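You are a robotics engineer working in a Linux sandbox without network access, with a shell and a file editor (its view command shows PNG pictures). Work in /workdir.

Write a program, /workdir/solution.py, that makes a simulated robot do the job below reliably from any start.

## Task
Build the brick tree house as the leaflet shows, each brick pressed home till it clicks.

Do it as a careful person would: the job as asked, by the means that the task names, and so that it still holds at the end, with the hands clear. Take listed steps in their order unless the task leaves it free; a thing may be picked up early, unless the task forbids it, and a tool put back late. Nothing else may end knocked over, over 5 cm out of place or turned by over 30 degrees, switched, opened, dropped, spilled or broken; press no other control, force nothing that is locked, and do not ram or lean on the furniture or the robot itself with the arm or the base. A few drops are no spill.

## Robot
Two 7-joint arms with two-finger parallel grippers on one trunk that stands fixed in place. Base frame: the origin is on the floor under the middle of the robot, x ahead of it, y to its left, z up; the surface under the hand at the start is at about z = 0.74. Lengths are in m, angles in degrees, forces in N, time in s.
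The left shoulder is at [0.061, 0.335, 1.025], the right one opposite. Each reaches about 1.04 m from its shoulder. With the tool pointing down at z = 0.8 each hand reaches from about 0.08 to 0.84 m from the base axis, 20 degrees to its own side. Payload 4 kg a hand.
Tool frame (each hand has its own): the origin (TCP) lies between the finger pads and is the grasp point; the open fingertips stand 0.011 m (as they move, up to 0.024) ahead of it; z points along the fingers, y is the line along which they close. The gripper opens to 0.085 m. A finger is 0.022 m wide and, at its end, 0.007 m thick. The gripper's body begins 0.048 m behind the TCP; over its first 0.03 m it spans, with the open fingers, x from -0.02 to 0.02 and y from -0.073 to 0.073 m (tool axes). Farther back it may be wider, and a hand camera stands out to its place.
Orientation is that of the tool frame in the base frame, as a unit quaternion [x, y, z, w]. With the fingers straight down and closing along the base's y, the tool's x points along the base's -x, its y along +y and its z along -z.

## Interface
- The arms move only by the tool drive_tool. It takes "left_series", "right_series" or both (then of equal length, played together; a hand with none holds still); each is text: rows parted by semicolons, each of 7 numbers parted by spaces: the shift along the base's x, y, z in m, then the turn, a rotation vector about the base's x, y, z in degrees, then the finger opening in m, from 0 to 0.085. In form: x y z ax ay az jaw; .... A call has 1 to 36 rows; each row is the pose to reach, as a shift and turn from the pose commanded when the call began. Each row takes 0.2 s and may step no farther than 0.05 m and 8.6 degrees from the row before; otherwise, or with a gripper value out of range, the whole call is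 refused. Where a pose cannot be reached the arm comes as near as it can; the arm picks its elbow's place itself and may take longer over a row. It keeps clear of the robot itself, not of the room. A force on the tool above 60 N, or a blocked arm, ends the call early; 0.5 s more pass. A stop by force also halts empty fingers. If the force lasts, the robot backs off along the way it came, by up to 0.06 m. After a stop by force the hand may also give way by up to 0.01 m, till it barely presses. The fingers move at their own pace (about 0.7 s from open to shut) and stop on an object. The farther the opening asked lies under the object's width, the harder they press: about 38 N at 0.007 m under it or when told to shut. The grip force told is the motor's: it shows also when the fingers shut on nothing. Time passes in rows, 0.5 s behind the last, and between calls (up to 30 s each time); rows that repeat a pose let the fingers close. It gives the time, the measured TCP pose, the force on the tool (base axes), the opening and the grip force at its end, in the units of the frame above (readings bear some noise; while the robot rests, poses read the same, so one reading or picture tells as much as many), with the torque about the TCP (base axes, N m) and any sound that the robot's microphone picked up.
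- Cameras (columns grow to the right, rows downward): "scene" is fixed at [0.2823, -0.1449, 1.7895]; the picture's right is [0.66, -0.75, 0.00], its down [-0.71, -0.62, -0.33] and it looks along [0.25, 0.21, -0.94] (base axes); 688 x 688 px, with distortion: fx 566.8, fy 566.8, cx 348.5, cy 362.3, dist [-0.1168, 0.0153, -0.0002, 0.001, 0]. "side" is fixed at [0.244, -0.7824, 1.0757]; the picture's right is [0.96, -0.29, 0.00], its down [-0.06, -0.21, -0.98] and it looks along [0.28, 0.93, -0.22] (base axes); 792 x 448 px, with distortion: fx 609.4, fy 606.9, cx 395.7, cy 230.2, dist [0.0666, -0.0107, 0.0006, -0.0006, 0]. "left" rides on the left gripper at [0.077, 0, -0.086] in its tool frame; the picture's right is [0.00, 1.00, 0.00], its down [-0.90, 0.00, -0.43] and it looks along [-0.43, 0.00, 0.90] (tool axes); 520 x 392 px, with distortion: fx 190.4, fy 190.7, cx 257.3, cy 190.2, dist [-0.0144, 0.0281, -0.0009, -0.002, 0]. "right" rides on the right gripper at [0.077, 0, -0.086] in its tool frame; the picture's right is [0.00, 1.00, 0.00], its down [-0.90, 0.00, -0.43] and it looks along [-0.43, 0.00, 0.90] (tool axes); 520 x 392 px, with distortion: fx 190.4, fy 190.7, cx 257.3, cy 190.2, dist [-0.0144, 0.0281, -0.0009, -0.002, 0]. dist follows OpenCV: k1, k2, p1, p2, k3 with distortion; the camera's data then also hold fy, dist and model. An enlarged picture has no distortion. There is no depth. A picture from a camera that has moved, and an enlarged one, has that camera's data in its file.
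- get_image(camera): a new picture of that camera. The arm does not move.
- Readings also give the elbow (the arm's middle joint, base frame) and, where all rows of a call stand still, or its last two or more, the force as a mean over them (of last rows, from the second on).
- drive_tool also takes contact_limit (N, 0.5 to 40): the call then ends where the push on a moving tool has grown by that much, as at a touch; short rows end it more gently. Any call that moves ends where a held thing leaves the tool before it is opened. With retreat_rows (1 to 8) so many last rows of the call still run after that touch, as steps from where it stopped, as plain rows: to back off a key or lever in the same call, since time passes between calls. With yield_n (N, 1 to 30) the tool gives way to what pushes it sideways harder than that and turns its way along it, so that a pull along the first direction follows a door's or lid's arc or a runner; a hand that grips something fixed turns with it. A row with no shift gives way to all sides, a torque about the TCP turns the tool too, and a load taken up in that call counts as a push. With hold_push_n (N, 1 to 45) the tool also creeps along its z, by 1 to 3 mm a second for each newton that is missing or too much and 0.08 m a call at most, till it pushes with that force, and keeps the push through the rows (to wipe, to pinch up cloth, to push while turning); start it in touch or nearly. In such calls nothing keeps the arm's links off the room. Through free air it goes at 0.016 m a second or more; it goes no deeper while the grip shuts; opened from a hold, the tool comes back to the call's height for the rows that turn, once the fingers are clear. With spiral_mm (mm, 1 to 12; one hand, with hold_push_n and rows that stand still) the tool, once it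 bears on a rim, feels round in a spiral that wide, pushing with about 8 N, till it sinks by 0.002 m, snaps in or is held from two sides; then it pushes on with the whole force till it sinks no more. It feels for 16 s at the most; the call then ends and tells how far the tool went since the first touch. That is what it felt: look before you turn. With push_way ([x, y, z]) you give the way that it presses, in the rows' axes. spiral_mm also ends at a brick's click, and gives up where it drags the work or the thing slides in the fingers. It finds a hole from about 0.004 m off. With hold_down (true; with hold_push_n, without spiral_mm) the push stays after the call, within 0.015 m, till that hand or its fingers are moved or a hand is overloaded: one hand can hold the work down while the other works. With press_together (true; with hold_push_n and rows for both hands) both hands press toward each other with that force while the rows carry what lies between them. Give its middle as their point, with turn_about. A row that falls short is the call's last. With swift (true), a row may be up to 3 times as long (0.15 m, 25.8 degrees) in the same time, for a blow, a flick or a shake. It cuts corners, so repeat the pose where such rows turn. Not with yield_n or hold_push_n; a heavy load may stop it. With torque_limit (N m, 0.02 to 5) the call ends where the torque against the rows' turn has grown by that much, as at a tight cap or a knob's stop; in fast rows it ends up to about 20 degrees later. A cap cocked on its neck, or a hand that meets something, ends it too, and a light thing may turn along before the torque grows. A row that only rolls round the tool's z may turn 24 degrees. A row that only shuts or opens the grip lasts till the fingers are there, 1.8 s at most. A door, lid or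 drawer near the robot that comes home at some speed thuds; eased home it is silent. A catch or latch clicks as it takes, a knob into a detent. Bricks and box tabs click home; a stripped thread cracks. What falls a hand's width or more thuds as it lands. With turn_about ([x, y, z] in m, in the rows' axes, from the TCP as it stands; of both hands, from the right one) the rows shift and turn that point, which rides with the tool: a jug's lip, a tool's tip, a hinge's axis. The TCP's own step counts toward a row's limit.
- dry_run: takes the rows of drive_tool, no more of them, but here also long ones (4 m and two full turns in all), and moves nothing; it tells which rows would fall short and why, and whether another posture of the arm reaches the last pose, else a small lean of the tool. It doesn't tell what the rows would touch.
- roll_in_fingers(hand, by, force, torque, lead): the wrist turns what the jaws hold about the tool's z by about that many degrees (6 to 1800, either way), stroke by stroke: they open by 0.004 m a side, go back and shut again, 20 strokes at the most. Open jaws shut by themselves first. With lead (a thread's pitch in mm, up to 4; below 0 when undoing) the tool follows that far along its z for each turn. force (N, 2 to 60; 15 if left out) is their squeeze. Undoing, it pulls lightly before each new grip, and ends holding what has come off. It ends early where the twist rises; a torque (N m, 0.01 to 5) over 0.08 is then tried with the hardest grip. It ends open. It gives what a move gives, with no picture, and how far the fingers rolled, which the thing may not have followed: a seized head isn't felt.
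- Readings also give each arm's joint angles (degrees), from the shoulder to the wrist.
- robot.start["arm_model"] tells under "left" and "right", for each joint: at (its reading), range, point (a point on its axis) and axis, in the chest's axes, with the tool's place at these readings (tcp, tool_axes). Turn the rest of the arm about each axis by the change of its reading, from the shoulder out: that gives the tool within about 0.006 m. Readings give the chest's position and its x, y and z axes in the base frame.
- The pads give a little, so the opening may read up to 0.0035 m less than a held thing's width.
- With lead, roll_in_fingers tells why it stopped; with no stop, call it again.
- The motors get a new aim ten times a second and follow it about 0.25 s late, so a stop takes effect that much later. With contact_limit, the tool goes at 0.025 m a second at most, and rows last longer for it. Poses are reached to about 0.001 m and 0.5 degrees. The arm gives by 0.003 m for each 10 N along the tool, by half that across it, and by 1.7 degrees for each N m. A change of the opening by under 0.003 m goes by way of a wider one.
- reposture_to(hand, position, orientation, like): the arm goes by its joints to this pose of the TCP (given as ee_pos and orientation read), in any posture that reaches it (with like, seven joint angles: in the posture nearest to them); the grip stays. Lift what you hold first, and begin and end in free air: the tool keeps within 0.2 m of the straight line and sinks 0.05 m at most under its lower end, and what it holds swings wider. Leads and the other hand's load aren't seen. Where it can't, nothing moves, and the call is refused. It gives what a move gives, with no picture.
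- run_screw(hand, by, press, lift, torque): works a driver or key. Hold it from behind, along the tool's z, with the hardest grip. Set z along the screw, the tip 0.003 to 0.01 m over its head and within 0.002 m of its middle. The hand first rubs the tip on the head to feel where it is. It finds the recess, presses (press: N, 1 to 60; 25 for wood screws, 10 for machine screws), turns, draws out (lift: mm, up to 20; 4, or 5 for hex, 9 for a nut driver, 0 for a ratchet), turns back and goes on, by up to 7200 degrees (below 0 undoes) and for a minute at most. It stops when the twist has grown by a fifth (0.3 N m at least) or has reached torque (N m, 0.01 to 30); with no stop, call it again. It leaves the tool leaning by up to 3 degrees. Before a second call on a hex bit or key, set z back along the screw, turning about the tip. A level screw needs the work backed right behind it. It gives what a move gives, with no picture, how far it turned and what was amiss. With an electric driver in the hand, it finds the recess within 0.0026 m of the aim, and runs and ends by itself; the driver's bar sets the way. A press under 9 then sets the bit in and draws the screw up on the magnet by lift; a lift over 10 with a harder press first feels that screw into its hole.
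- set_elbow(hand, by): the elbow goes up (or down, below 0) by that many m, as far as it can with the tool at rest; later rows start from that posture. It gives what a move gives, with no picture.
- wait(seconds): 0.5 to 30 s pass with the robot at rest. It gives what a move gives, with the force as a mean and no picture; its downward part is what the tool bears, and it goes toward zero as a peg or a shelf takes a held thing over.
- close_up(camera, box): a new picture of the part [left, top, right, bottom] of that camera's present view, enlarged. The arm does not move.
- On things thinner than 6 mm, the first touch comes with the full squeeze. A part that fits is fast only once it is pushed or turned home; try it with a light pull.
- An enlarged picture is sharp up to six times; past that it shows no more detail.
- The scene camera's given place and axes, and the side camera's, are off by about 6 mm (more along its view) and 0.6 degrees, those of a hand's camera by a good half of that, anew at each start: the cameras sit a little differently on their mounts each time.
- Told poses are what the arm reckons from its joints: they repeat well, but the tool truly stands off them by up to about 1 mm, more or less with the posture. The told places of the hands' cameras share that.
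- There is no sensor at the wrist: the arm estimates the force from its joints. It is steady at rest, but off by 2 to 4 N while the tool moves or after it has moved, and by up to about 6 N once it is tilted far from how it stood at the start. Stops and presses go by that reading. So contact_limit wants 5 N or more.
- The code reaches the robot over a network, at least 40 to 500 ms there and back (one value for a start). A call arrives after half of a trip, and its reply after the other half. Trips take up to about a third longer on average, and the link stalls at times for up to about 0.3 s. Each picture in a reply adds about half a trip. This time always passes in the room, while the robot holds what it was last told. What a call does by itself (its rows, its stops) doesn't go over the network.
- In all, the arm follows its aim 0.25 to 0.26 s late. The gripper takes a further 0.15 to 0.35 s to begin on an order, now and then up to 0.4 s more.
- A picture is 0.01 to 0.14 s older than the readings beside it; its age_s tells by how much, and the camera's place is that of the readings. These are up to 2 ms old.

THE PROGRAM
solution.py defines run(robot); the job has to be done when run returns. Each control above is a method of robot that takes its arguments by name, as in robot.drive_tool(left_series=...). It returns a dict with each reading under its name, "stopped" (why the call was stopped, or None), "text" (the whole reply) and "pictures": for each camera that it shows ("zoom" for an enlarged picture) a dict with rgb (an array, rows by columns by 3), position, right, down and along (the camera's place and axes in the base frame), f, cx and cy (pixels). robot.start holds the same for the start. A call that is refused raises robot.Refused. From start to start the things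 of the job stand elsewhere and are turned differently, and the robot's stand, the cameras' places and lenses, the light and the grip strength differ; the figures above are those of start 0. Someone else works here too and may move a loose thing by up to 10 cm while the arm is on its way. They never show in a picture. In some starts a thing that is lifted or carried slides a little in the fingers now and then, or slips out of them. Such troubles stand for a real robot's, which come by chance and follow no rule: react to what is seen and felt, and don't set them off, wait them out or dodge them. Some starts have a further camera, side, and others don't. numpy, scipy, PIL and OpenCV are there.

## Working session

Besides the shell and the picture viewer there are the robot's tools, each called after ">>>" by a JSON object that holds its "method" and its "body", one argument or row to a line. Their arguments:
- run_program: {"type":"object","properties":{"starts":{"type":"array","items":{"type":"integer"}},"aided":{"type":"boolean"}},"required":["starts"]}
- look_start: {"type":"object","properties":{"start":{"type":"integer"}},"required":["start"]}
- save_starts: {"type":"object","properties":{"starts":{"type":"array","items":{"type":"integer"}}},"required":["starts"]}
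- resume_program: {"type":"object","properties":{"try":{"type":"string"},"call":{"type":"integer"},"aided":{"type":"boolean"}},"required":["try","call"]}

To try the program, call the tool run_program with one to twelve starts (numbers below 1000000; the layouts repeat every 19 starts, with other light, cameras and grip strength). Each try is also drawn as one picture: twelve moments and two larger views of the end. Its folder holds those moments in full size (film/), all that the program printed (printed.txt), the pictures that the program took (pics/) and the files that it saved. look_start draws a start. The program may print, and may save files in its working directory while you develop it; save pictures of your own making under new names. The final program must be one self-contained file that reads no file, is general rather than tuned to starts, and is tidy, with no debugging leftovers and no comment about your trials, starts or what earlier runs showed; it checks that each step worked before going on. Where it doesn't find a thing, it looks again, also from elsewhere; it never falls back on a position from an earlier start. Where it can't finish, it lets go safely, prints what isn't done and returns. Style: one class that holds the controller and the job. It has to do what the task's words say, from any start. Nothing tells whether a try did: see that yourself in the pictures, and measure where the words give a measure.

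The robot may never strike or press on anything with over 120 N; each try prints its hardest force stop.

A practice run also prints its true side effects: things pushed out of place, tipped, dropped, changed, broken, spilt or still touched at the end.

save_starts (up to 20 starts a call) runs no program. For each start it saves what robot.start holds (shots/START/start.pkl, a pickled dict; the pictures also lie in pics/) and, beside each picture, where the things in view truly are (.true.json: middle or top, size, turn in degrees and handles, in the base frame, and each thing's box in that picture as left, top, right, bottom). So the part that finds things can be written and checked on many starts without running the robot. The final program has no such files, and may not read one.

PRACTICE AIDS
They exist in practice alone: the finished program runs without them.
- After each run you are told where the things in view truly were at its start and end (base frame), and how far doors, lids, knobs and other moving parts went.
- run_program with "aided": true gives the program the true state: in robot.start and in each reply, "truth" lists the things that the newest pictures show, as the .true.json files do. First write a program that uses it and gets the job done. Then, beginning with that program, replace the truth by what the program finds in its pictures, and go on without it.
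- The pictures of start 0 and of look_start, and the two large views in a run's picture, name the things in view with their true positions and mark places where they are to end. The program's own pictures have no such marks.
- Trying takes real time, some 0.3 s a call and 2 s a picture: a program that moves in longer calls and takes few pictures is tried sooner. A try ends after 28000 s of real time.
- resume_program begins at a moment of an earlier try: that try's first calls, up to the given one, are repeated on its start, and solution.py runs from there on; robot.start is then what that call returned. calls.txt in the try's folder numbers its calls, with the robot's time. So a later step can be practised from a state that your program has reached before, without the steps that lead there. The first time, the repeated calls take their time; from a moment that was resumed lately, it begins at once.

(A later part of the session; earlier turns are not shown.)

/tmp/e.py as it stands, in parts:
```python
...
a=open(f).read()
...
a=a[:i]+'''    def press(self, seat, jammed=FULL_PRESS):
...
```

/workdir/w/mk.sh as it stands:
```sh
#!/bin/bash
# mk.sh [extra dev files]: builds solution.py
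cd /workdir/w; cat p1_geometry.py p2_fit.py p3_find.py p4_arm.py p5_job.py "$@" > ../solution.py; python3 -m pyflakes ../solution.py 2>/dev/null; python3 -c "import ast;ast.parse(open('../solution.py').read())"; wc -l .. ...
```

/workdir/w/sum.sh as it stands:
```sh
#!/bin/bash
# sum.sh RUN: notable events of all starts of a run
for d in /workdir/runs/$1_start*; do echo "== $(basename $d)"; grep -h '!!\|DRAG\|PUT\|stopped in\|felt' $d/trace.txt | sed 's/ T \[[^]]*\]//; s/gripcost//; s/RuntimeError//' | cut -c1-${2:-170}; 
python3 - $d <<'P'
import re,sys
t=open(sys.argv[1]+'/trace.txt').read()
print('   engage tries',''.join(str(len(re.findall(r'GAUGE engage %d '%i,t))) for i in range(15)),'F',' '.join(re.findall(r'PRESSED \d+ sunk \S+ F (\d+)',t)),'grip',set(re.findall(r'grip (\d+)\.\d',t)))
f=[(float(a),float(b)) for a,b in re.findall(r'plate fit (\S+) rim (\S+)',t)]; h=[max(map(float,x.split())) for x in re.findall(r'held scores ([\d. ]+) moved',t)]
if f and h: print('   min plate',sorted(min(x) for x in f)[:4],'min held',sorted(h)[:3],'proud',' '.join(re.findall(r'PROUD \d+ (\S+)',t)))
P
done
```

```bash
cd /workdir/w; ./sum.sh 040 150 | grep -v 'min plate'; for s in 329981 726295 8604 139904 567564; do echo; grep -B7 -A3 -m1 'orange 2x8 is not' ../runs/040_start$s/trace.txt | cut -c1-260; done
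```

```text
== 040_start139904
  255 c167  TAKE orange 2x8@[763   2 754] tilt0 yaw108 m0.72 left lean 15  0.9 cost 2.5 open 0.048 PUT orange 2x8@[684 394 754] tilt0 yaw140 m0.60
  285 c187  !! drive ('the orange 2x8 is not between the fingers')
  285 c187    FREE orange 2x8 0.0224 [685.2 270.7 860.6] stopped in row 7 (left hand): the held thing left the tool; the commanded pose is now the mea
  288 c190    !! TAKE UP AGAIN
  299 c199    PROUD 4 !! None scores ['0.39', '0.39', '0.37', '0.22', '0.19'] clicks 4 real 655 cpu 73
  350 c232  TAKE red 2x4@[ 685 -146  761] tilt0 yaw105 m0.81 right lean 0  0.0 cost 0.8 open 0.048 PUT red 2x4@[567  53 761] tilt0 yaw80 m0.60
  499 c342  TAKE brown 2x2@[ 650 -225  761] tilt0 yaw24 m0.85 right lean 0  0.0 cost 0.6 open 0.048 PUT brown 2x2@[567  53 761] tilt0 yaw20 m0.60
  565 c389  TAKE blue slope@[828 112 761] tilt0 yaw93 m0.77 left lean 15  1.2 cost 3.0 open 0.048 PUT blue slope@[627  33 761] tilt0 yaw40 m0.60
  624 c429    PRESSED 10 sunk False F 29 grip 27.6 !! NO CLICK
  629 c430     drive  left to [695.1 150.3 871.5] err [-2.1 -1.3 -2.5] 0.6deg F [-1.6, 1.7, -0.3] w 0.0316 J  stopped in row 2 (left hand): it sank an
  637 c438  TAKE blue slope@[477 496 758] tilt24 yaw-36 m0.74 left lean 13  0.0 cost 1.8 open 0.048 PUT blue slope@[543 493 761] tilt0 yaw0 m0.60
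  720 c498  TAKE light green 2x4@[ 757 -257  761] tilt0 yaw58 m0.77 right lean 0  0.0 cost 0.8 open 0.048 PUT light green 2x4@[567  53 761] tilt0 yaw6
   engage tries 111111111441112 F 11 19 16 13 18 22 9 12 13 15 29 9 13 22 9 grip {'26', '22', '23', '27'}
== 040_start184029
  126 c60   DRAG base plate@[524  89 755] tilt0 yaw5 m0.60 [59.5 -3.  -0. ]
  138 c64      drive drag left to [512.5  87.9 769.6] err [ 0.   0.6 15.9] 0.2deg F [1.1, 0.8, 0.9] w 0.0 J  stopped in row 11 (left hand): the force 
   engage tries 112212112111111 F 18 18 11 10 20 24 16 16 10 15 12 10 15 22 14 grip {'16', '19', '17'}
== 040_start211379
  131 c64   TAKE red 2x4@[672 151 761] tilt0 yaw113 m0.84 left lean 0  0.0 cost 0.6 open 0.048 PUT red 2x4@[581 -31 761] tilt0 yaw120 m0.60
  148 c74   DRAG base plate@[516 203 755] tilt0 yaw146 m0.60 [68.6  6.3 -0. ]
  155 c78      drive drag left to [507.2 201.2 769.9] err [ 0.5 -0.1 15.3] 0.4deg F [0.0, 1.9, 1.4] w 0.0 J  stopped in row 11 (left hand): the force 
  377 c240  !! drive ('the brown 2x2 is not between the fingers')
  377 c240    FREE brown 2x2 0.0224 [596.2 300.7 852.1] stopped in row 8 (left hand): the held thing left the tool; the commanded pose is now the meas
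  381 c243    !! TAKE UP AGAIN
  393 c252    PROUD 6 !! None scores ['0.29', '0.28', '0.36', '0.28', '0.34'] clicks 6 real 879 cpu 77
  634 c430  TAKE light green 2x4@[797 -91 761] tilt0 yaw89 m0.78 right lean 15  1.0 cost 2.3 open 0.080 PUT light green 2x4@[601 -11 761] tilt0 yaw100
  698 c470  TAKE green 2x2@[ 690 -186  761] tilt0 yaw17 m0.81 right lean 7  0.0 cost 0.9 open 0.048 PUT green 2x2@[562 -71 761] tilt0 yaw0 m0.60
   engage tries 113111111114211 F 15 14 16 16 24 26 14 14 18 13 17 23 13 22 13 grip {'27', '28', '33'}
== 040_start256821
  106 c57   DRAG base plate@[712  65 755] tilt1 yaw14 m0.60 [-128.5 -114.4   -0. ]
  122 c63      drive drag left to [722.3  74.  770.1] err [-0.1  0.  14.9] 0.2deg F [0.3, -1.3, 1.1] w 0.0 J  stopped in row 12 (left hand): the force
   engage tries 142212212111411 F 15 10 10 9 26 34 15 14 12 14 22 9 20 24 14 grip {'28', '23', '24'}
== 040_start329981
  322 c173  !! drive ('the orange 2x8 is not between the fingers')
  441 c240  TAKE brown 2x2@[471 340 757] tilt20 yaw38 m0.84 right lean 16  0.0 cost 1.5 open 0.048 PUT brown 2x2@[539  51 761] tilt0 yaw-20 m0.60
  576 c312  !! drive ('the red 2x2 is not between the fingers')
  576 c312    FREE red 2x2 0.0223 [627.7 141.1 920.4] stopped in row 14 (left hand): the held thing left the tool; the commanded pose is now the measu
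  578 c314    !! TAKE UP AGAIN
  594 c324    PROUD 8 !! None scores ['0.39', '0.41', '0.49', '0.25', '0.31'] clicks 8 real 1150 cpu 103
  667 c362  TAKE brown 2x2@[ 752 -178  761] tilt0 yaw59 m0.75 right lean 7  0.0 cost 0.7 open 0.048 PUT brown 2x2@[599 -29 761] tilt0 yaw60 m0.60
  783 c428  TAKE blue slope@[ 722 -277  761] tilt0 yaw-51 m0.84 right lean 7  0.0 cost 1.5 open 0.048 PUT blue slope@[538 -89 761] tilt0 yaw20 m0.60
   engage tries 121111112111141 F 11 12 11 12 18 25 12 12 19 19 16 10 12 22 13 grip {'21', '20'}
== 040_start360467
  108 c60   DRAG base plate@[707 233 755] tilt0 yaw6 m0.60 [-53.5  -0.3  -0. ]
  120 c64      drive drag left to [718.8 234.7 769.6] err [ 0.5 -0.2 15.3] 0.5deg F [-0.8, 0.9, 1.3] w 0.0 J  stopped in row 11 (left hand): the force
  248 c167  TAKE orange 2x8@[ 624 -259  754] tilt0 yaw13 m0.85 right lean 8  0.2 cost 1.3 open 0.048 PUT orange 2x8@[586 -45 754] tilt0 yaw20 m0.60
  375 c260    PRESSED 6 sunk True F 27 grip 21.0 !! NO CLICK
  381 c267    !! TAKE UP AGAIN
  532 c388  TAKE blue slope@[459 101 755] tilt21 yaw89 m0.81 right lean 22  0.0 cost 1.2 open 0.048 PUT blue slope@[527  -4 761] tilt0 yaw80 m0.60
  654 c477  TAKE green 2x2@[ 780 -130  761] tilt0 yaw39 m0.82 right lean 7  0.0 cost 1.1 open 0.048 PUT green 2x2@[586 -45 761] tilt0 yaw40 m0.60
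   engage tries 112111621111112 F 9 9 10 13 20 22 27 13 10 9 10 21 14 7 22 16 grip {'20', '21', '24'}
== 040_start567564
  121 c60   DRAG base plate@[524  95 755] tilt0 yaw133 m0.60 [60.2 -2.9 -0. ]
  133 c64      drive drag left to [515.2  95.3 770.1] err [-0.3  0.7 14.9] 0.4deg F [1.6, 3.2, 1.6] w 0.0 J  stopped in row 11 (left hand): the force 
  298 c177  !! drive ('the orange 2x8 is not between the fingers')
  298 c177    FREE orange 2x8 0.0224 [ 566.  -138.5  840. ] stopped in row 10 (right hand): the held thing left the tool; the commanded pose is now th
  302 c180    !! TAKE UP AGAIN
  316 c189    PROUD 4 !! None scores ['0.25', '0.24', '0.38', '0.22', '0.20'] clicks 4 real 651 cpu 73
  372 c220  TAKE red 2x4@[ 815 -117  761] tilt0 yaw68 m0.73 right lean 15  1.0 cost 3.1 open 0.080 PUT red 2x4@[559 -68 761] tilt0 yaw140 m0.60
  554 c333  TAKE brown 2x2@[808 -19 761] tilt0 yaw-148 m0.68 right lean 22  0.0 cost 2.1 open 0.048 PUT brown 2x2@[559 -68 761] tilt0 yaw-100 m0.60
   engage tries 111111111121111 F 10 9 13 11 24 25 15 16 15 11 10 18 11 23 10 grip {'32', '30', '31', '36'}
== 040_start657666
   engage tries 211112113111121 F 17 28 20 18 26 25 23 9 29 10 28 9 21 24 24 grip {'35', '34', '36'}
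== 040_start671653
  213 c114    !! HEARD pop, click ['release'] 2
  482 c298    !! HEARD pop ['release'] 8
  484 c302    !! TAMP 8
  508 c320  TAKE brown 2x2@[462 557 756] tilt90 yaw-92 m0.65 left lean 0  0.0 cost 20.6 open 0.048 PUT brown 2x2@[535 559 767] tilt90 yaw20 m0.60
  542 c337  TAKE brown 2x2@[536 559 767] tilt90 yaw21 m0.57 left lean 45  0.1 cost 6.0 open 0.048 PUT brown 2x2@[535 559 761] tilt0 yaw-160 m0.60
   engage tries 132111114121111 F 17 11 22 24 25 22 15 12 14 10 16 23 22 16 22 16 grip {'37', '35', '36'}
== 040_start672765
  579 c386    PRESSED 12 sunk False F 26 grip 28.1 !! NO CLICK
  584 c387     drive  left to [616.3 135.6 872.1] err [-2.  -0.9 -2.2] 0.4deg F [2.0, 0.5, 1.8] w 0.0315 J  stopped in row 2 (left hand): it sank and 
   engage tries 121112112111431 F 16 22 12 17 23 23 12 11 14 14 20 12 26 25 17 grip {'28', '27', '33'}
== 040_start726295
  127 c60   DRAG base plate@[540 252 755] tilt0 yaw4 m0.60 [46.2 -3.6 -0. ]
  140 c64      drive drag left to [527.8 250.6 769.9] err [-0.7 -0.2 15.8] 0.3deg F [-1.8, -0.5, -1.0] w 0.0 J  stopped in row 11 (left hand): the for
  309 c170  TAKE orange 2x8@[ 617 -264  754] tilt0 yaw83 m0.84 right lean 0  0.0 cost 0.8 open 0.048 PUT orange 2x8@[ 561 -132  754] tilt0 yaw80 m0.60
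  344 c189  !! drive ('the orange 2x8 is not between the fingers')
  554 c320  TAKE red 2x2@[765 -64 761] tilt0 yaw6 m0.77 right lean 15  0.0 cost 1.2 open 0.048 PUT red 2x2@[581 -52 761] tilt0 yaw40 m0.60
  622 c359  TAKE brown 2x2@[ 704 -243  761] tilt0 yaw73 m0.84 right lean 0  0.0 cost 0.7 open 0.048 PUT brown 2x2@[541 -92 761] tilt0 yaw100 m0.60
  737 c428  TAKE blue slope@[ 684 -160  761] tilt0 yaw161 m0.84 right lean 0  0.0 cost 0.7 open 0.048 PUT blue slope@[581 -52 761] tilt0 yaw-140 m0.60
   engage tries 121122421221111 F 25 11 11 10 25 22 26 12 11 10 26 11 16 21 14 grip {'37', '31', '32', '30'}
== 040_start8604
  270 c157  TAKE orange 2x8@[807 -13 754] tilt0 yaw127 m0.71 left lean 22  0.4 cost 2.8 open 0.048 PUT orange 2x8@[619   0 754] tilt0 yaw100 m0.60
  285 c165  !! drive ('the orange 2x8 is not between the fingers')
  285 c165    FREE orange 2x8 0.0224 [618.    8.5 787.2] stopped in row 8 (left hand): the held thing left the tool; the commanded pose is now the mea
  484 c294  TAKE brown 2x2@[817 556 761] tilt0 yaw-125 m0.64 left lean 23  0.0 cost 2.6 open 0.048 PUT brown 2x2@[679 520 761] tilt0 yaw-120 m0.60
  520 c314  !! drive ('the brown 2x2 is not between the fingers')
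  520 c314    FREE brown 2x2 0.0228 [647.3 374.1 872.4] stopped in row 7 (left hand): the held thing left the tool; the commanded pose is now the meas
  524 c317    !! TAKE UP AGAIN
  537 c326    PROUD 9 !! None scores ['0.21', '0.25', '0.22', '0.21', '0.24'] clicks 9 real 1062 cpu 90
   engage tries 111111111243111 F 22 17 22 15 25 23 12 11 12 11 20 21 16 23 12 grip {'22', '21', '25', '20'}

  301 c160    PRESSED 3 sunk True F 12 grip 20.8 clicked
  306 c165    pic 34 look_at_place left [685. 168. 792.] 0.15
  306 c165     plate fit 0.76 rim 0.76 n 189 moved [-0.1 -0.2 -0.1] [-0.1  0.2 -0.1]
  306 c165    PROUD 3 -0.27 beside 0.38 merit 0.74 scores ['0.74', '0.74', '0.74', '0.70', '0.69'] clicks 4 real 654 cpu 71
  312 c168    pic 35 inspect left [ 543. -194.  754.] 0.2
  312 c168     fresh: orange 2x8@[ 546 -195  754] tilt0 yaw103 m0.74 | missing 0
  312 c168  TAKE orange 2x8@[ 546 -195  754] tilt0 yaw103 m0.74 left lean 8 gripcost 0.2 cost 0.7 open 0.048 SEAT 4
  322 c173  !! drive RuntimeError('the orange 2x8 is not between the fingers')
  322 c173    FREE orange 2x8 0.0252 [ 545.5 -193.2  810.9] None None
  338 c181    pic 36 take_stock right [ 545. -192.  751.] 0.32
  338 c181     fresh: red 2x4@[ 670 -190  761] tilt0 yaw14 m0.80; orange 2x8@[ 544 -194  754] tilt0 yaw100 m0.71 | missing 0

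  299 c165    PROUD 3 0.23 beside 0.18 merit 0.67 scores ['0.67', '0.67', '0.67', '0.67', '0.34'] clicks 4 real 641 cpu 64
  309 c170    pic 33 inspect right [ 617. -264.  754.] 0.2
  309 c170     fresh: orange 2x8@[ 617 -264  754] tilt0 yaw83 m0.84; brown 2x2@[ 705 -243  761] tilt0 yaw73 m0.72 | missing 0
  309 c170  TAKE orange 2x8@[ 617 -264  754] tilt0 yaw83 m0.84 right lean 0 gripcost 0.0 cost 0.8 open 0.048 PUT orange 2x8@[ 561 -132  754] tilt0 yaw80 m0.60
  335 c185    pic 34 inspect left [ 561. -132.  754.] 0.2
  335 c185     fresh: orange 2x8@[ 560 -133  754] tilt0 yaw80 m0.74 | missing 0
  335 c185  TAKE orange 2x8@[ 560 -133  754] tilt0 yaw80 m0.74 left lean 0 gripcost 0.0 cost 0.2 open 0.048 SEAT 4
  344 c189  !! drive RuntimeError('the orange 2x8 is not between the fingers')
  344 c189    FREE orange 2x8 0.0224 [ 561.2 -133.2  775.2] None None
  358 c197    pic 35 take_stock right [ 560. -133.  751.] 0.32
  358 c197     fresh: green 2x2@[617  28 761] tilt0 yaw62 m0.72; red 2x4@[477 -35 758] tilt16 yaw130 m0.69; blue slope@[ 683 -159  761] tilt0 yaw161 m0.68 | missing 1

  260 c149    PRESSED 3 sunk True F 15 grip 21.6 clicked
  265 c154    pic 30 look_at_place left [620. 251. 791.] 0.15
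  265 c154     plate fit 0.77 rim 0.77 n 82 moved [-0.4  0.1 -0.2] [ 0.1  0.  -0. ]
  265 c154    PROUD 3 2.43 beside 0.83 merit 0.56 scores ['0.57', '0.52', '0.57', '0.57', '0.51'] clicks 4 real 607 cpu 57
  270 c157    pic 31 inspect left [807. -13. 754.] 0.2
  270 c157     fresh: orange 2x8@[807 -13 754] tilt0 yaw127 m0.71 | missing 0
  270 c157  TAKE orange 2x8@[807 -13 754] tilt0 yaw127 m0.71 left lean 22 gripcost 0.4 cost 2.8 open 0.048 PUT orange 2x8@[619   0 754] tilt0 yaw100 m0.60
  285 c165  !! drive RuntimeError('the orange 2x8 is not between the fingers')
  285 c165    FREE orange 2x8 0.0224 [618.    8.5 787.2] stopped in row 8 (left hand): the held thing left the tool; the commanded pose is now the measured one None
  291 c170    pic 32 take_stock left [618.   8. 751.] 0.32
  291 c170     fresh: blue slope@[489 -44 761] tilt0 yaw-5 m0.85; orange 2x8@[619  -1 754] tilt0 yaw101 m0.75; light green 2x4@[713 115 761] tilt0 yaw60 m0.66 | missing 0

  252 c164    PROUD 3 1.69 beside 0.11 merit 0.59 scores ['0.58', '0.59', '0.59', '0.59', '0.58'] clicks 4 real 588 cpu 67
  255 c167    pic 34 inspect left [763.   2. 754.] 0.2
  255 c167     fresh: orange 2x8@[763   2 754] tilt0 yaw108 m0.72 | missing 0
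  255 c167  TAKE orange 2x8@[763   2 754] tilt0 yaw108 m0.72 left lean 15 gripcost 0.9 cost 2.5 open 0.048 PUT orange 2x8@[684 394 754] tilt0 yaw140 m0.60
  273 c180    pic 35 inspect left [684. 394. 754.] 0.2
  273 c180     fresh: orange 2x8@[681 393 754] tilt0 yaw140 m0.78 | missing 0
  273 c180  TAKE orange 2x8@[681 393 754] tilt0 yaw140 m0.78 left lean 0 gripcost 0.0 cost 0.3 open 0.048 SEAT 4
  285 c187  !! drive RuntimeError('the orange 2x8 is not between the fingers')
  285 c187    FREE orange 2x8 0.0224 [685.2 270.7 860.6] stopped in row 7 (left hand): the held thing left the tool; the commanded pose is now the measured one None
  287 c189     drive release left to [685.2 270.7 895.6] err [0.6 1.8 0.9] 0.6deg F [-1.3, 0.7, -3.2] T [0.13, -0.17, -0.13] w 0.0472 J   []
  288 c190    !! TAKE UP AGAIN

  275 c161     drive release left to [548.7 127.9 806.1] err [ 0.3 -0.3  2. ] 0.2deg F [0.9, 0.3, -0.6] T [-0.04, 0.1, 0.25] w 0.0456 J   []
  278 c165    pic 33 look_at_place left [551. 125. 791.] 0.15
  278 c165     plate fit 0.80 rim 0.82 n 86 moved [-0.2  0.  -0.4] [-0.   0.1  0. ]
  278 c165    PROUD 3 2.02 beside 0.75 merit 0.59 scores ['0.59', '0.60', '0.60', '0.58', '0.59'] clicks 4 real 605 cpu 69
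  286 c170    pic 34 inspect right [ 549. -337.  754.] 0.2
  286 c170     fresh: orange 2x8@[ 550 -338  754] tilt0 yaw13 m0.78 | missing 0
  286 c170  TAKE orange 2x8@[ 550 -338  754] tilt0 yaw13 m0.78 right lean 0 gripcost 0.0 cost 0.3 open 0.048 SEAT 4
  298 c177  !! drive RuntimeError('the orange 2x8 is not between the fingers')
  298 c177    FREE orange 2x8 0.0224 [ 566.  -138.5  840. ] stopped in row 10 (right hand): the held thing left the tool; the commanded pose is now the measured one None
  299 c178     drive release right to [ 566.  -138.5  840. ] err [ 0.4 -4.4 -0.9] 0.4deg F [0.7, 0.7, 0.4] T [0.08, 0.31, -0.08] w 0.0483 J   []
  301 c179     drive release right to [ 566.  -138.5  875. ] err [ 0.6 -4.3 -0.2] 0.4deg F [3.2, 2.2, -0.1] T [-0.27, 0.68, -0.02] w 0.0483 J   []
```

```bash
cd /workdir/runs; for r in 028 029 030 031 032 033 034 035 040; do echo "run $r: $(ls -d ${r}_* 2>/dev/null | wc -l) starts: $(grep -h 'not between' ${r}_*/printed.txt | sed 's/Trying again: the //; s/ is not.*//' | sort | uniq -c | tr '\n' ';')"; done; for d in 040_*; do echo "$d $(grep -c 'not between' $d/printed.txt) slid: $(python3 - $d <<'P'
import re,sys,numpy as np
out=[];cur=None
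for l in open(sys.argv[1]+'/trace.txt'):
    m=re.search(r' TAKE (.*?)@',l)
    if m: cur=m.group(1)
    m=re.search(r'moved\(tool axes\) \[(.*?)\] \[(.*?)\]',l)
    if m and cur:
        v=np.array(m.group(1).split(),float)
        if np.linalg.norm(v)>2.0: out.append('%s %s'%(cur,v))
        cur=None
print('; '.join(out))
P
)"; done
```

```text
run 028: 12 starts:       3 blue slope;      1 brown 2x2;      1 light green 2x4;
run 029: 1 starts: 
run 030: 1 starts: 
run 031: 12 starts:       2 brown 2x2;      2 red 2x2;
run 032: 1 starts: 
run 033: 1 starts: 
run 034: 12 starts:       1 blue slope;      3 brown 2x2;      1 orange 2x8;
run 035: 1 starts: 
run 040: 12 starts:       2 brown 2x2;      5 orange 2x8;      1 red 2x2;
040_start139904 1 slid: brown 2x2 [ 2.5  1.1 -1.4]; brown 2x2 [ 2.2  1.4 -1.2]; brown 2x2 [ 2.   1.1 -0.2]; orange 2x8 [ 1.6 -1.1 -0.6]; red 2x4 [ 2.2  1.3 -1.2]; brown 2x2 [ 2.   1.  -0.7]; yellow 2x2 [2.2 1.4 1.3]; red 2x2 [ 2.   0.9 -1.3]; blue slope [ 1.9  0.9 -1.5]; green 2x6 [ 1.   1.3 -1.2]
040_start184029 0 slid: brown 2x2 [ 0.9  0.9 -1.6]
040_start211379 1 slid: brown 2x2 [2.2 0.6 0.1]; red 2x4 [0.6 0.9 2. ]
040_start256821 0 slid: red 2x2 [-0.9  0.3 -2.2]; brown 2x2 [ 0.6  0.3 -2. ]; blue slope [ 2.3 -0.5 -0.4]
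040_start329981 2 slid: brown 2x2 [ 0.8 -1.1 -1.8]; yellow 2x2 [ 1.5 -0.  -1.8]; brown 2x2 [ 0.5 -0.7 -2. ]
040_start360467 0 slid: brown 2x2 [ 1.8  0.2 -1.1]; brown 2x2 [ 2.3  0.6 -0.8]; blue slope [ 2.7  0.8 -1.2]; green 2x6 [ 2.5  0.6 -1. ]
040_start567564 1 slid: brown 2x2 [1.5 0.2 1.8]; green 2x2 [-0.8  0.3  3.1]
040_start657666 0 slid: 
040_start671653 0 slid: blue slope [ 1.4 -0.3 -2.4]
040_start672765 0 slid: brown 2x2 [ 2.2  1.  -1. ]; brown 2x2 [ 2.3  0.6 -1.4]; blue slope [ 3.   0.3 -1.8]; blue slope [ 1.2  0.8 -2. ]
040_start726295 1 slid: brown 2x2 [-1.8  1.1 -0.4]; orange 2x8 [-1.6  1.2 -1.2]; brown 2x2 [-1.8  1.3 -0.1]
040_start8604 2 slid: brown 2x2 [-0.4  0.1  2. ]; yellow 2x2 [ 1.6 -0.3 -1.3]; brown 2x2 [ 2.  -1.  -0.7]; light green 2x4 [ 0.  -0.2  3.6]
```

```bash
cd /workdir/w; grep -n 'def fingertip' -A28 p1_geometry.py; grep -n 'def hand_boxes' -A22 p*.py | head -50; sed -n 168,175p ../runs/040_start329981/calls.txt | cut -c1-330; sed -n 185,191p ../runs/040_start726295/calls.txt | cut -c1-330
```

```text
232:def fingertip(opening):
233-    """How far the fingertips stand ahead of the TCP; they swing on links as they close."""
234-    return 0.024 - 0.057 + np.sqrt(0.057 ** 2 - (opening / 2 - 0.0063) ** 2)
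235-
236-
237-@lru_cache(None)
238-def hand_boxes(opening):
239-    """Boxes (low, high) in the tool frame: eight hold the fingers, three the wrist and its camera."""
240-    tip, half = fingertip(opening), opening / 2
241-    finger = [((-0.011, half, tip - 0.004), (0.011, half + 0.007, tip)),
242-              ((-0.011, half, tip - 0.038), (0.011, half + 0.013, tip - 0.004)),
243-              ((-0.018, half - 0.002, tip - 0.056), (0.018, half + 0.029, tip - 0.038)),
244-              ((-0.020, 0.0, -0.095), (0.020, max(0.062, half + 0.031), tip - 0.056))]
245-    mirrored = [((a[0], -b[1], a[2]), (b[0], -a[1], b[2])) for a, b in finger]
246-    return np.array(finger + mirrored + [((-0.056, -0.045, -0.330), (0.040, 0.045, -0.080)),
247-                                         ((0.040, -0.016, -0.135), (0.098, 0.016, -0.080)),
248-                                         ((0.040, -0.050, -0.330), (0.085, 0.050, -0.135))])
p1_geometry.py:238:def hand_boxes(opening):
p1_geometry.py-239-    """Boxes (low, high) in the tool frame: eight hold the fingers, three the wrist and its camera."""
p1_geometry.py-240-    tip, half = fingertip(opening), opening / 2
p1_geometry.py-241-    finger = [((-0.011, half, tip - 0.004), (0.011, half + 0.007, tip)),
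p1_geometry.py-242-              ((-0.011, half, tip - 0.038), (0.011, half + 0.013, tip - 0.004)),
p1_geometry.py-243-              ((-0.018, half - 0.002, tip - 0.056), (0.018, half + 0.029, tip - 0.038)),
p1_geometry.py-244-              ((-0.020, 0.0, -0.095), (0.020, max(0.062, half + 0.031), tip - 0.056))]
p1_geometry.py-245-    mirrored = [((a[0], -b[1], a[2]), (b[0], -a[1], b[2])) for a, b in finger]
p1_geometry.py-246-    return np.array(finger + mirrored + [((-0.056, -0.045, -0.330), (0.040, 0.045, -0.080)),
p1_geometry.py-247-                                         ((0.040, -0.016, -0.135), (0.098, 0.016, -0.080)),
p1_geometry.py-248-                                         ((0.040, -0.050, -0.330), (0.085, 0.050, -0.135))])
168 312.1 s close_up
169 315.1 s dry_run
170 316.6 s drive_tool
171 319.1 s drive_tool
172 320.6 s drive_tool
173 322.2 s drive_tool
174 323.9 s drive_tool
175 325.4 s drive_tool
185 335.4 s close_up
186 338.2 s dry_run
187 339.7 s drive_tool
188 342.1 s drive_tool
189 343.8 s drive_tool
190 345.3 s drive_tool
191 346.7 s drive_tool
```

```bash
cd /workdir/runs; awk '$1>=338 && $1<=412' 040_start360467/trace.txt | grep -v 'plate fit\|  pic' | cut -c1-235; echo; awk '$1>=205 && $1<=220 || $1>=470 && $1<=500' 040_start671653/trace.txt | grep -v 'plate fit\|  pic' | cut -c1-235
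```

```text
  339 c232     fresh: brown 2x2@[ 524 -186  761] tilt0 yaw43 m0.83 | missing 0
  339 c232  TAKE brown 2x2@[ 524 -186  761] tilt0 yaw43 m0.83 left lean 0 gripcost 0.0 cost 0.3 open 0.048 SEAT 6
  350 c240     held scores 0.70 0.70 0.69 0.71 0.54 0.69 moved(tool axes) [-0.3  0.7 -1.2] [ 0.3 -0.6 -0.2]
  350 c240     GAUGE align 6 off(tool xy) 0.30 -0.24 beside 0.47 above 30.93 31.19 turn [ 0.5 -0.4 -0.3]
  352 c241     drive engage left to [701.2 240.1 839.7] err [ 0.4 -0.4  0.1] 0.3deg F [0.2, 0.3, 0.8] T [-0.24, 0.13, -0.04] w 0.0314 J   []
  354 c242     drive engage left to [698.6 240.  832.9] err [ 0.6 -0.7  3.2] 0.4deg F [0.1, -0.3, 4.3] T [-0.27, 0.17, 0.13] w 0.0314 J   []
  354 c243     held scores 0.72 0.59 0.60 0.61 0.61 0.72 moved(tool axes) [ 0.4 -0.  -0.3] [ 0.1  0.2 -0. ]
  354 c243     GAUGE engage 6 off(tool xy) -0.15 0.83 beside 0.88 above 4.36 4.45 turn [0.2 0.1 0.2]
  356 c244     drive engage left to [698.6 240.  839.1] err [-0.1  0.2 -1.1] 0.3deg F [-0.9, 0.3, -1.4] T [-0.27, -0.12, 0.05] w 0.0314 J   []
  358 c245     drive engage left to [698.7 240.9 833.1] err [ 0.7 -0.   3.2] 0.3deg F [0.7, 1.0, 3.5] T [-0.4, 0.1, -0.1] w 0.0314 J   []
  358 c246     held scores 0.75 0.60 0.62 0.61 0.52 0.45 moved(tool axes) [0.3 0.1 0.5] [0.1 0.2 0.1]
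  358 c246     GAUGE engage 6 off(tool xy) 0.82 -0.34 beside 0.92 above 4.18 4.21 turn [ 0.1  0.  -0.1]
  359 c247     drive engage left to [698.7 240.9 839.3] err [-0.2  0.2 -0.5] 0.2deg F [-1.2, -0.2, -1.5] T [-0.15, -0.12, -0.18] w 0.0314 J   []
  361 c248     drive engage left to [697.9 240.5 833.3] err [ 0.6 -0.4  2.9] 0.4deg F [1.2, -0.3, 2.2] T [-0.26, 0.14, -0.12] w 0.0314 J   []
  361 c249     held scores 0.67 0.68 0.66 0.68 0.51 0.33 moved(tool axes) [ 1.2 -0.2 -1.5] [-0.1  1.9 -0.1]
  361 c249     GAUGE engage 6 off(tool xy) 2.97 1.06 beside 3.24 above 5.25 5.78 turn [0.  1.9 0.5]
  363 c250     drive engage left to [697.9 240.5 839.2] err [ 0.7 -0.2  0.2] 0.4deg F [1.1, -0.6, -1.6] T [-0.13, 0.12, -0.09] w 0.0314 J   []
  365 c251     drive engage left to [695.6 241.4 833.2] err [ 0.6 -0.6  3.4] 0.5deg F [-0.1, -0.5, 2.5] T [-0.11, -0.02, -0.04] w 0.0314 J   []
  365 c252     held scores 0.72 0.72 0.72 0.54 0.55 0.71 moved(tool axes) [-1.3 -0.   1.2] [-0.1 -2.2 -0.2]
  365 c252     GAUGE engage 6 off(tool xy) -1.92 0.32 beside 1.97 above 4.38 5.00 turn [-0.3 -1.9 -0.1]
  365 c252    press seat [696.3 241.3 832.4]
  366 c253     drive press left to [694.7 241.5 829.6] err [ 1.3 -0.7  6.9] 0.8deg F [0.5, -0.9, 6.2] T [-0.01, -0.14, -0.05] w 0.0314 J   []
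  368 c254     drive press left to [693.9 241.7 825.6] err [ 2.1 -0.7 10.1] 0.9deg F [-3.3, 1.3, 11.5] T [-0.2, -0.22, -0.01] w 0.0314 J   []
  369 c255     drive press left to [693.  241.8 821.6] err [ 3.  -0.9 13.8] 1.0deg F [-1.3, 1.6, 16.2] T [-0.34, -0.07, -0.02] w 0.0314 J   []
  370 c256     drive press left to [692.1 241.9 817.6] err [ 4.  -1.1 16.7] 1.4deg F [0.2, 0.6, 19.8] T [-0.26, -0.1, -0.08] w 0.0314 J   []
  371 c257     drive press left to [691.3 242.1 813.6] err [ 5.  -1.3 19.5] 1.5deg F [-2.0, 1.4, 22.7] T [-0.33, -0.18, -0.1] w 0.0314 J   []
  372 c258     drive press left to [690.4 242.2 809.6] err [ 5.9 -1.3 23. ] 1.8deg F [-1.2, 0.4, 26.8] T [0.01, -0.3, -0.11] w 0.0314 J   []
  374 c259     drive press left to [689.5 242.3 805.6] err [ 5.6 -1.4 17.6] 1.3deg F [0.5, -0.9, 20.2] T [-0.03, -0.19, -0.04] w 0.0314 J   []
  375 c260     drive press left to [696.3 241.3 821.2] err [-0.1 -0.6  2.1] 0.4deg F [-1.5, 0.1, 2.5] T [-0.19, -0.08, -0.06] w 0.0314 J   []
  375 c260    PRESSED 6 sunk True F 27 grip 21.0 !! NO CLICK
  378 c265    PROUD 6 3.64 beside 2.68 merit 0.73 scores ['0.41', '0.61', '0.76', '0.43', '0.76'] clicks 6 real 859 cpu 91
  378 c265    FREE None 0.0851 [713.7 241.9 876.4] None None
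  381 c267    !! TAKE UP AGAIN
  383 c270    PROUD 6 3.21 beside 2.75 merit 0.70 scores ['0.40', '0.46', '0.72', '0.34', '0.39'] clicks 6 real 866 cpu 91
  383 c270  TAKE brown 2x2@[696 239 816] tilt0 yaw6 m0.70 left lean 0 gripcost 0.0 cost 2.7 open 0.048 SEAT 6
  393 c276     drive engage left to [698.8 238.8 835. ] err [ 0.5 -0.3  2. ] 0.4deg F [-0.5, 0.4, 2.2] T [-0.04, -0.19, -0.3] w 0.0314 J   []
  393 c277     held scores 0.71 0.61 0.71 0.61 0.44 0.50 moved(tool axes) [-0.3 -0.3 -1. ] [ 0.3  0.2 -0.2]
  393 c277     GAUGE engage 6 off(tool xy) 0.64 -1.25 beside 1.47 above 4.20 4.41 turn [ 0.4  0.4 -0.3]
  394 c278     drive engage left to [698.8 238.8 840. ] err [ 0.1 -0.7 -0.2] 0.4deg F [-0.5, 0.3, -1.0] T [-0.16, -0.19, -0.34] w 0.0314 J   []
  396 c279     drive engage left to [697.7 239.2 834. ] err [ 0.2 -0.6  2.2] 0.5deg F [2.0, -0.2, 1.3] T [-0.05, -0.07, -0.29] w 0.0314 J   []
  396 c280     held scores 0.72 0.59 0.72 0.59 0.50 0.73 moved(tool axes) [-0.2 -0.2  0.8] [ 0.1  0.1 -0.1]
  396 c280     GAUGE engage 6 off(tool xy) -0.11 -0.24 beside 0.29 above 3.16 3.22 turn [ 0.1 -0.1  0.1]
  396 c280    press seat [698.3 239.1 832.9]
  398 c281     drive press left to [696.8 239.3 830.1] err [ 1.  -0.7  5.8] 0.6deg F [1.5, -0.1, 6.2] T [0.01, 0.03, -0.32] w 0.0314 J   []
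  399 c282     drive press left to [695.9 239.5 826.1] err [ 1.8 -0.7  9.1] 0.9deg F [1.4, -0.1, 10.2] T [-0.05, 0.11, -0.31] w 0.0314 J   []
  400 c283     drive press left to [695.1 239.6 822.1] err [ 2.7 -1.  10.7] 1.1deg F [2.1, 1.0, 13.1] T [-0.13, 0.22, -0.26] w 0.0314 J   ['heard: click']
  402 c284     drive press left to [698.3 239.1 830.8] err [-0.4 -0.5  2. ] 0.4deg F [0.3, 0.3, 2.4] T [-0.1, -0.1, -0.22] w 0.0314 J   []
  402 c284    PRESSED 6 sunk True F 13 grip 20.9 clicked
  405 c289    PROUD 6 -0.51 beside 0.44 merit 0.76 scores ['0.76', '0.76', '0.76', '0.75', '0.76'] clicks 7 real 908 cpu 93
  409 c292     fresh: yellow 2x2@[545 442 761] tilt0 yaw86 m0.73 | missing 0
  409 c292  TAKE yellow 2x2@[545 442 761] tilt0 yaw86 m0.73 left lean 0 gripcost 0.0 cost 0.1 open 0.048 SEAT 7

  205 c108     drive engage left to [644.8 279.3 797.3] err [0.1 0.7 0. ] 0.4deg F [-0.8, -1.4, -0.3] T [0.18, -0.01, 0.08] w 0.0316 J   []
  207 c109     drive engage left to [643.6 278.8 791.3] err [0.8 0.8 2.1] 0.4deg F [-1.1, 1.2, 4.4] T [-0.13, -0.14, 0.08] w 0.0316 J   []
  207 c110     held scores 0.70 0.70 0.69 0.70 0.45 0.42 moved(tool axes) [ 0.3 -0.1 -0.1] [-0.1 -0.1  0.1]
  207 c110     GAUGE engage 1 off(tool xy) -0.07 -0.06 beside 0.10 above 3.28 3.35 turn [ 0.2 -0.  -0. ]
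  207 c110    press seat [644.2 278.8 790.1]
  209 c111     drive press left to [642.7 278.9 787.3] err [1.8 0.3 5.4] 0.6deg F [-1.3, 1.1, 9.7] T [-0.09, -0.1, 0.06] w 0.0316 J   []
  210 c112     drive press left to [641.8 279.  783.3] err [2.6 0.6 6.8] 0.4deg F [-1.7, 0.4, 11.4] T [-0.26, -0.16, 0.27] w 0.0316 J   ['heard: click']
  211 c113     drive press left to [644.2 278.8 788.1] err [0.7 0.8 2.1] 0.3deg F [-2.9, 1.3, 6.0] T [-0.39, -0.31, 0.23] w 0.0316 J   []
  211 c113    PRESSED 1 sunk True F 11 grip 36.3 clicked
  213 c114    !! HEARD pop, click ['release'] 2
  213 c114     drive release left to [644.2 278.8 788.1] err [-0.2  0.4  0. ] 0.3deg F [-0.7, 0.6, 0.9] T [-0.25, 0.02, 0.09] w 0.0456 J   ['heard: pop, click']
  215 c118    PROUD 1 0.30 beside 0.33 merit 0.61 scores ['0.61', '0.61', '0.61', '0.32', '0.29'] clicks 2 real 520 cpu 74
  219 c121     fresh: brown 2x2@[812 370 761] tilt0 yaw58 m0.79 | missing 0
  219 c121  TAKE brown 2x2@[812 370 761] tilt0 yaw58 m0.79 left lean 7 gripcost 0.1 cost 1.2 open 0.048 SEAT 2
  470 c289     drive engage left to [660.3 211.9 853.3] err [-0.5  0.7  1.6] 0.4deg F [0.1, -0.4, 4.1] T [0.12, 0.11, 0.09] w 0.0316 J   []
  470 c290     held scores 0.66 0.60 0.62 0.60 0.45 0.61 moved(tool axes) [ 0.4 -0.2 -0.6] [ 0.1 -1.2 -0.2]
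  470 c290     GAUGE engage 8 off(tool xy) -0.56 0.09 beside 0.64 above 3.03 3.38 turn [-0.2 -1.1 -0.5]
  472 c291     drive engage left to [660.3 211.9 857.9] err [-0.4  0.8  0. ] 0.4deg F [-1.4, 0.7, -0.9] T [-0.04, -0.23, 0.12] w 0.0316 J   []
  474 c292     drive engage left to [660.4 211.9 852.8] err [-0.4  0.4  2.5] 0.4deg F [-2.5, 1.1, 5.9] T [-0.08, -0.07, 0.09] w 0.0316 J   []
  474 c293     held scores 0.66 0.66 0.67 0.54 0.56 0.65 moved(tool axes) [-0.6  0.2  0.3] [-0.  -0.3  0.2]
  474 c293     GAUGE engage 8 off(tool xy) -0.78 -0.25 beside 0.87 above 3.28 3.48 turn [-0.2 -0.6 -0.3]
  474 c293    press seat [661.  211.7 851.9]
  476 c294     drive press left to [659.5 212.  849.1] err [0.6 0.1 5.5] 0.2deg F [-1.4, 0.6, 8.1] T [-0.02, 0.03, 0.1] w 0.0316 J   []
  478 c295     drive press left to [658.6 212.2 845.1] err [ 1.4 -0.   7.6] 0.6deg F [0.2, 0.9, 10.4] T [-0.1, 0.08, 0.13] w 0.0316 J   []
  479 c296     drive press left to [657.8 212.4 841.1] err [ 2.5 -0.2 10.5] 0.5deg F [2.4, -0.2, 13.9] T [0.05, 0.11, 0.19] w 0.0316 J   ['heard: click']
  480 c297     drive press left to [661.  211.7 849.6] err [-0.6  0.5  2. ] 0.5deg F [-2.1, 1.1, 4.0] T [-0.02, -0.12, 0.03] w 0.0316 J   []
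  480 c297    PRESSED 8 sunk True F 14 grip 36.2 clicked
  482 c298    !! HEARD pop ['release'] 8
  482 c298     drive release left to [661.  211.7 849.6] err [-0.7  0.8 -0.3] 0.4deg F [-1.5, -0.6, 0.4] T [-0.03, -0.2, 0.0] w 0.0456 J   ['heard: pop']
  484 c302    PROUD 8 1.65 beside 0.49 merit 0.69 scores ['0.68', '0.69', '0.69', '0.69', '0.69'] clicks 8 real 1002 cpu 100
  484 c302    !! TAMP 8
  487 c303     drive tamp left to [662.8 198.3 895.9] err [-0.9  0.8  0.1] 0.3deg F [0.3, -0.4, -1.1] T [-0.06, 0.09, 0.2] w 0.0 J   []
  489 c305     drive tamp left to [659.9 213.6 889.4] err [-0.4  0.9  0.2] 0.3deg F [-0.5, -0.5, 0.5] T [0.07, -0.07, 0.18] w 0.0 J   []
  490 c306     drive tamp left to [659.5 213.6 871.6] err [-0.7  1.1 -0.5] 0.3deg F [0.3, -1.4, 2.1] T [0.33, 0.17, 0.11] w 0.0 J   []
  490 c306    press seat [659.9 213.6 869.4]
  492 c307     drive press left to [658.4 213.9 866.6] err [-0.   0.3  1.9] 0.2deg F [3.2, 0.9, 4.8] T [0.03, 0.38, 0.12] w 0.0 J   []
  493 c308     drive press left to [657.6 214.  862.6] err [ 0.9 -0.   5.6] 0.3deg F [0.6, 0.5, 9.8] T [-0.11, 0.09, 0.13] w 0.0 J   ['heard: click']
  494 c309     drive press left to [659.9 213.6 866.2] err [-0.5  0.3  2.1] 0.3deg F [-1.9, 0.6, 3.2] T [0.05, -0.02, 0.11] w 0.0 J   []
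  494 c309    PRESSED 8 sunk True F 10 grip 36.5 clicked
  496 c310     drive tamp left to [659.9 213.6 901.2] err [-0.6  0.2  0.3] 0.3deg F [0.0, 1.1, -1.3] T [-0.22, 0.09, 0.14] w 0.0 J   []
  497 c313    PROUD 8 0.72 beside 0.14 merit 0.72 scores ['0.72', '0.72', '0.72', '0.70', '0.71'] clicks 9 real 1025 cpu 101
```

```bash
cd /workdir/w; cp p*_*.py bak4/; ./mk.sh; awk 'length>120{print FILENAME": "FNR": "length}' ../solution.py; python3 - <<'E'
import ast,re
src=open('/workdir/solution.py').read(); t=ast.parse(src)
names=[]
for n in ast.walk(t):
    if isinstance(n,(ast.FunctionDef,ast.ClassDef)): names.append(n.name)
for n in t.body:
    if isinstance(n,ast.Assign):
        for x in ast.walk(n.targets[0]):
            if isinstance(x,ast.Name): names.append(x.id)
    if isinstance(n,(ast.Import,ast.ImportFrom)): names+=[a.asname or a.name for a in n.names]
print('unused:',[n for n in names if len(re.findall(r'\b%s\b'%re.escape(n),src))<2])
for f in ast.walk(t):
    if isinstance(f,ast.FunctionDef):
        st={x.id for x in ast.walk(f) if isinstance(x,ast.Name) and isinstance(x.ctx,ast.Store)}|{a.arg for a in f.args.args}
        ld={x.id for x in ast.walk(f) if isinstance(x,ast.Name) and isinstance(x.ctx,ast.Load)}
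        if st-ld-{'_','self'}: print(f.name,st-ld-{'_','self'})
print([l for l in src.split('\n') if re.search(r'open\(|pickle|truth|print\(|imwrite|start \d',l)])
E
sed -n 76,232p p1_geometry.py
```

```text
1873 ../solution.py
../solution.py: 432: 121
../solution.py: 732: 121
../solution.py: 811: 129
../solution.py: 972: 122
../solution.py: 1258: 126
../solution.py: 1275: 124
../solution.py: 1284: 121
../solution.py: 1366: 126
../solution.py: 1370: 129
../solution.py: 1426: 122
../solution.py: 1474: 124
../solution.py: 1514: 124
unused: ['__init__']
['                    print(f"In doubt: the {kind} clicked but is not seen flush.")', '                print(f"Trying again: {trouble}.")', '            print("The tree house is built, and every part has clicked home.")', '            print(f"Stopped: {trouble}. Parts not built in: {left}. Parts not clicked home: {self.open_joints()}.")']

def turn_of(frame):
    return Rotation.from_matrix(frame[:3, :3]).as_rotvec(degrees=True)


def shifted(frame, shift):
    return pose(frame[:3, 3] + shift, frame[:3, :3])


def length(vector):
    return float(np.linalg.norm(vector))


def unit(vectors):
    vectors = np.asarray(vectors, float)
    return vectors / np.maximum(np.linalg.norm(vectors, axis=-1, keepdims=True), 1e-12)


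def angle_between(a, b):
    return float(np.degrees(np.arccos(np.clip(unit(a) @ unit(b), -1, 1))))


def turn_between(a, b):
    """The shortest turn from one direction to another, as a rotation vector in degrees."""
    return unit(np.cross(a, b)) * angle_between(a, b)


def apart(a, b):
    """The distance and the angle between two poses."""
    return length(a[:3, 3] - b[:3, 3]), length(turn_of(inverse(a) @ b))


def wrapped(degrees):
    return (degrees + 180) % 360 - 180


def box_corners(low, high):
    return np.array(list(product(*zip(low, high))), float)


def box_planes(low, high):
    """The planes (normal, offset) of a box; inside is where normal . point < offset."""
    return np.c_[np.r_[np.eye(3), -np.eye(3)], np.r_[high, np.negative(low)]]


@lru_cache(None)
def shape(kind):
    """The solid of a kind of part, with points along all the edges that a camera can see of it."""
    colour, columns, rows, height = KINDS[kind]
    x, y = (columns * PITCH - PLAY) / 2, (rows * PITCH - PLAY) / 2
    sloped = kind == "blue slope"
    profile = [(-x, 0), (x, 0)] + ([(x, SLOPE_LIP), (0, height)] if sloped else [(x, height)]) + [(-x, height)]
    profile = np.array([(a, 0, b) for a, b in profile])
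    studs = np.array([((i - (columns - 1) / 2) * PITCH, (j - (rows - 1) / 2) * PITCH)
                      for i in range(1 if sloped else columns) for j in range(rows)])
    across = np.array([0, 1.0, 0])
    samples = []

    def line(a, b, first, second, role):
        count = max(2, round(length(b - a) / 0.002))
        for share in (np.arange(count) + 0.5) / count:
            samples.append(np.r_[a + share * (b - a), unit(b - a), first, second, role])

    def circle(centre, radius, face, role, walled=False):
        for angle in np.radians(np.arange(15, 360, 30)):
            out = np.array([np.cos(angle), np.sin(angle), 0])
            samples.append(np.r_[centre + radius * out, np.cross(UP, out), face, out if walled else face, role])

    normals = unit(np.cross(across, np.roll(profile, -1, 0) - profile))
    for i, corner in enumerate(profile):
        line(corner - y * across, corner + y * across, normals[i - 1], normals[i], 0)
        for side in (-across, across):
            line(corner + y * side, profile[(i + 1) % len(profile)] + y * side, normals[i], side, 0)
    for stud in studs:
        circle(np.r_[stud, height + STUD_HEIGHT], STUD_RADIUS, UP, 1, walled=True)
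        circle(np.r_[stud, height + STUD_HEIGHT], STUD_BORE, UP, 1)
        circle(np.r_[stud, height], STUD_RADIUS, UP, 2, walled=True)
    if rows == 2:
        rim = np.array([(-1, -1, 0), (1, -1, 0), (1, 1, 0), (-1, 1, 0)]) * (x - WALL, y - WALL, 0)
        for i in range(4):
            line(rim[i - 1], rim[i], -UP, -UP, 1)
        for i, radius in product(range(columns - 1), TUBE_RADII):
            circle(np.array([(i + 1 - columns / 2) * PITCH, 0, 0]), radius, -UP, 1)
    samples = np.array(samples)
    body = np.r_[profile - y * across, profile + y * across]
    tops = samples[(samples[:, 12] == 1) & (samples[:, 2] > height) & (samples[:, 11] == 0), :3]
    box = np.array([(-x, -y, 0), (x, y, height + STUD_HEIGHT)])
    grid = np.array(list(product(*(np.linspace(a, b, 2 + int((b - a) / 0.006)) for a, b in box.T))))
    return SimpleNamespace(
        colour=colour, half=np.array([x, y, height / 2]), height=height, sloped=sloped, studs=studs,
        centre=np.array([0, 0, height / 2]), body=body, outline=np.r_[body, tops],
        period=360 if sloped else 90 if columns == rows else 180,
        box=box, skin=grid[np.isclose(grid[:, None], box).any((1, 2))],
        planes=np.r_[np.c_[normals, (normals * profile).sum(1)], [(0, 1, 0, y), (0, -1, 0, y)]],
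        points=samples[:, :3], tangents=samples[:, 3:6], faces=(samples[:, 6:9], samples[:, 9:12]),
        on_body=samples[:, 12] == 0, concave=samples[:, 12] == 2)


def slot(step):
    """Where a step of the leaflet puts its part, in the base plate's frame."""
    kind, column, bricks, plates, turn = LEAFLET[step]
    return pose(((column + KINDS[kind][1] / 2 - 6) * PITCH, 0, bricks * BRICK + plates * PLATE), (0, 0, turn))


def homes(step, plate):
    """The poses in which a step's part is in its place: several, where it looks the same when turned."""
    return [plate @ slot(step) @ pose(turn=(0, 0, turn)) for turn in range(0, 360, shape(LEAFLET[step][0]).period)]


def placed(kind, frame):
    return SimpleNamespace(kind=kind, pose=frame, merit=0.6)


def lowest(kind, frame):
    return float(apply(frame, shape(kind).outline)[:, 2].min())


def centre_of(part):
    return apply(part.pose, shape(part.kind).centre)


def skin_of(parts):
    """Points all over the boxes round some parts."""
    return np.concatenate([np.zeros((0, 3))] + [apply(part.pose, shape(part.kind).skin) for part in parts])


def assembly(steps):
    """The base plate and the parts of so many steps, as (kind, pose in the base plate's frame)."""
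    return [("base plate", np.eye(4))] + [(LEAFLET[i][0], slot(i)) for i in range(steps)]


def open_studs(steps):
    """The feet of the studs that are still bare after so many steps, in the base plate's frame."""
    feet = np.concatenate([apply(place, [(*stud, shape(kind).height) for stud in shape(kind).studs])
                           for kind, place in assembly(steps)])
    for step in range(steps):
        feet = feet[~beneath(step, feet)]
    return feet


def beneath(step, feet):
    return (np.abs(apply(inverse(slot(step)), feet)) < (*shape(LEAFLET[step][0]).half[:2], 0.001)).all(1)


@lru_cache(None)
def studs_under(step):
    """The feet of the studs that a step's part is pressed onto."""
    feet = open_studs(step)
    return feet[beneath(step, feet)]


def firm_push(step):
    """A force (N) that is sure to sink a step's part once it has found its studs."""
    return 14 + 2.6 * len(studs_under(step))


def fingertip(opening):
```

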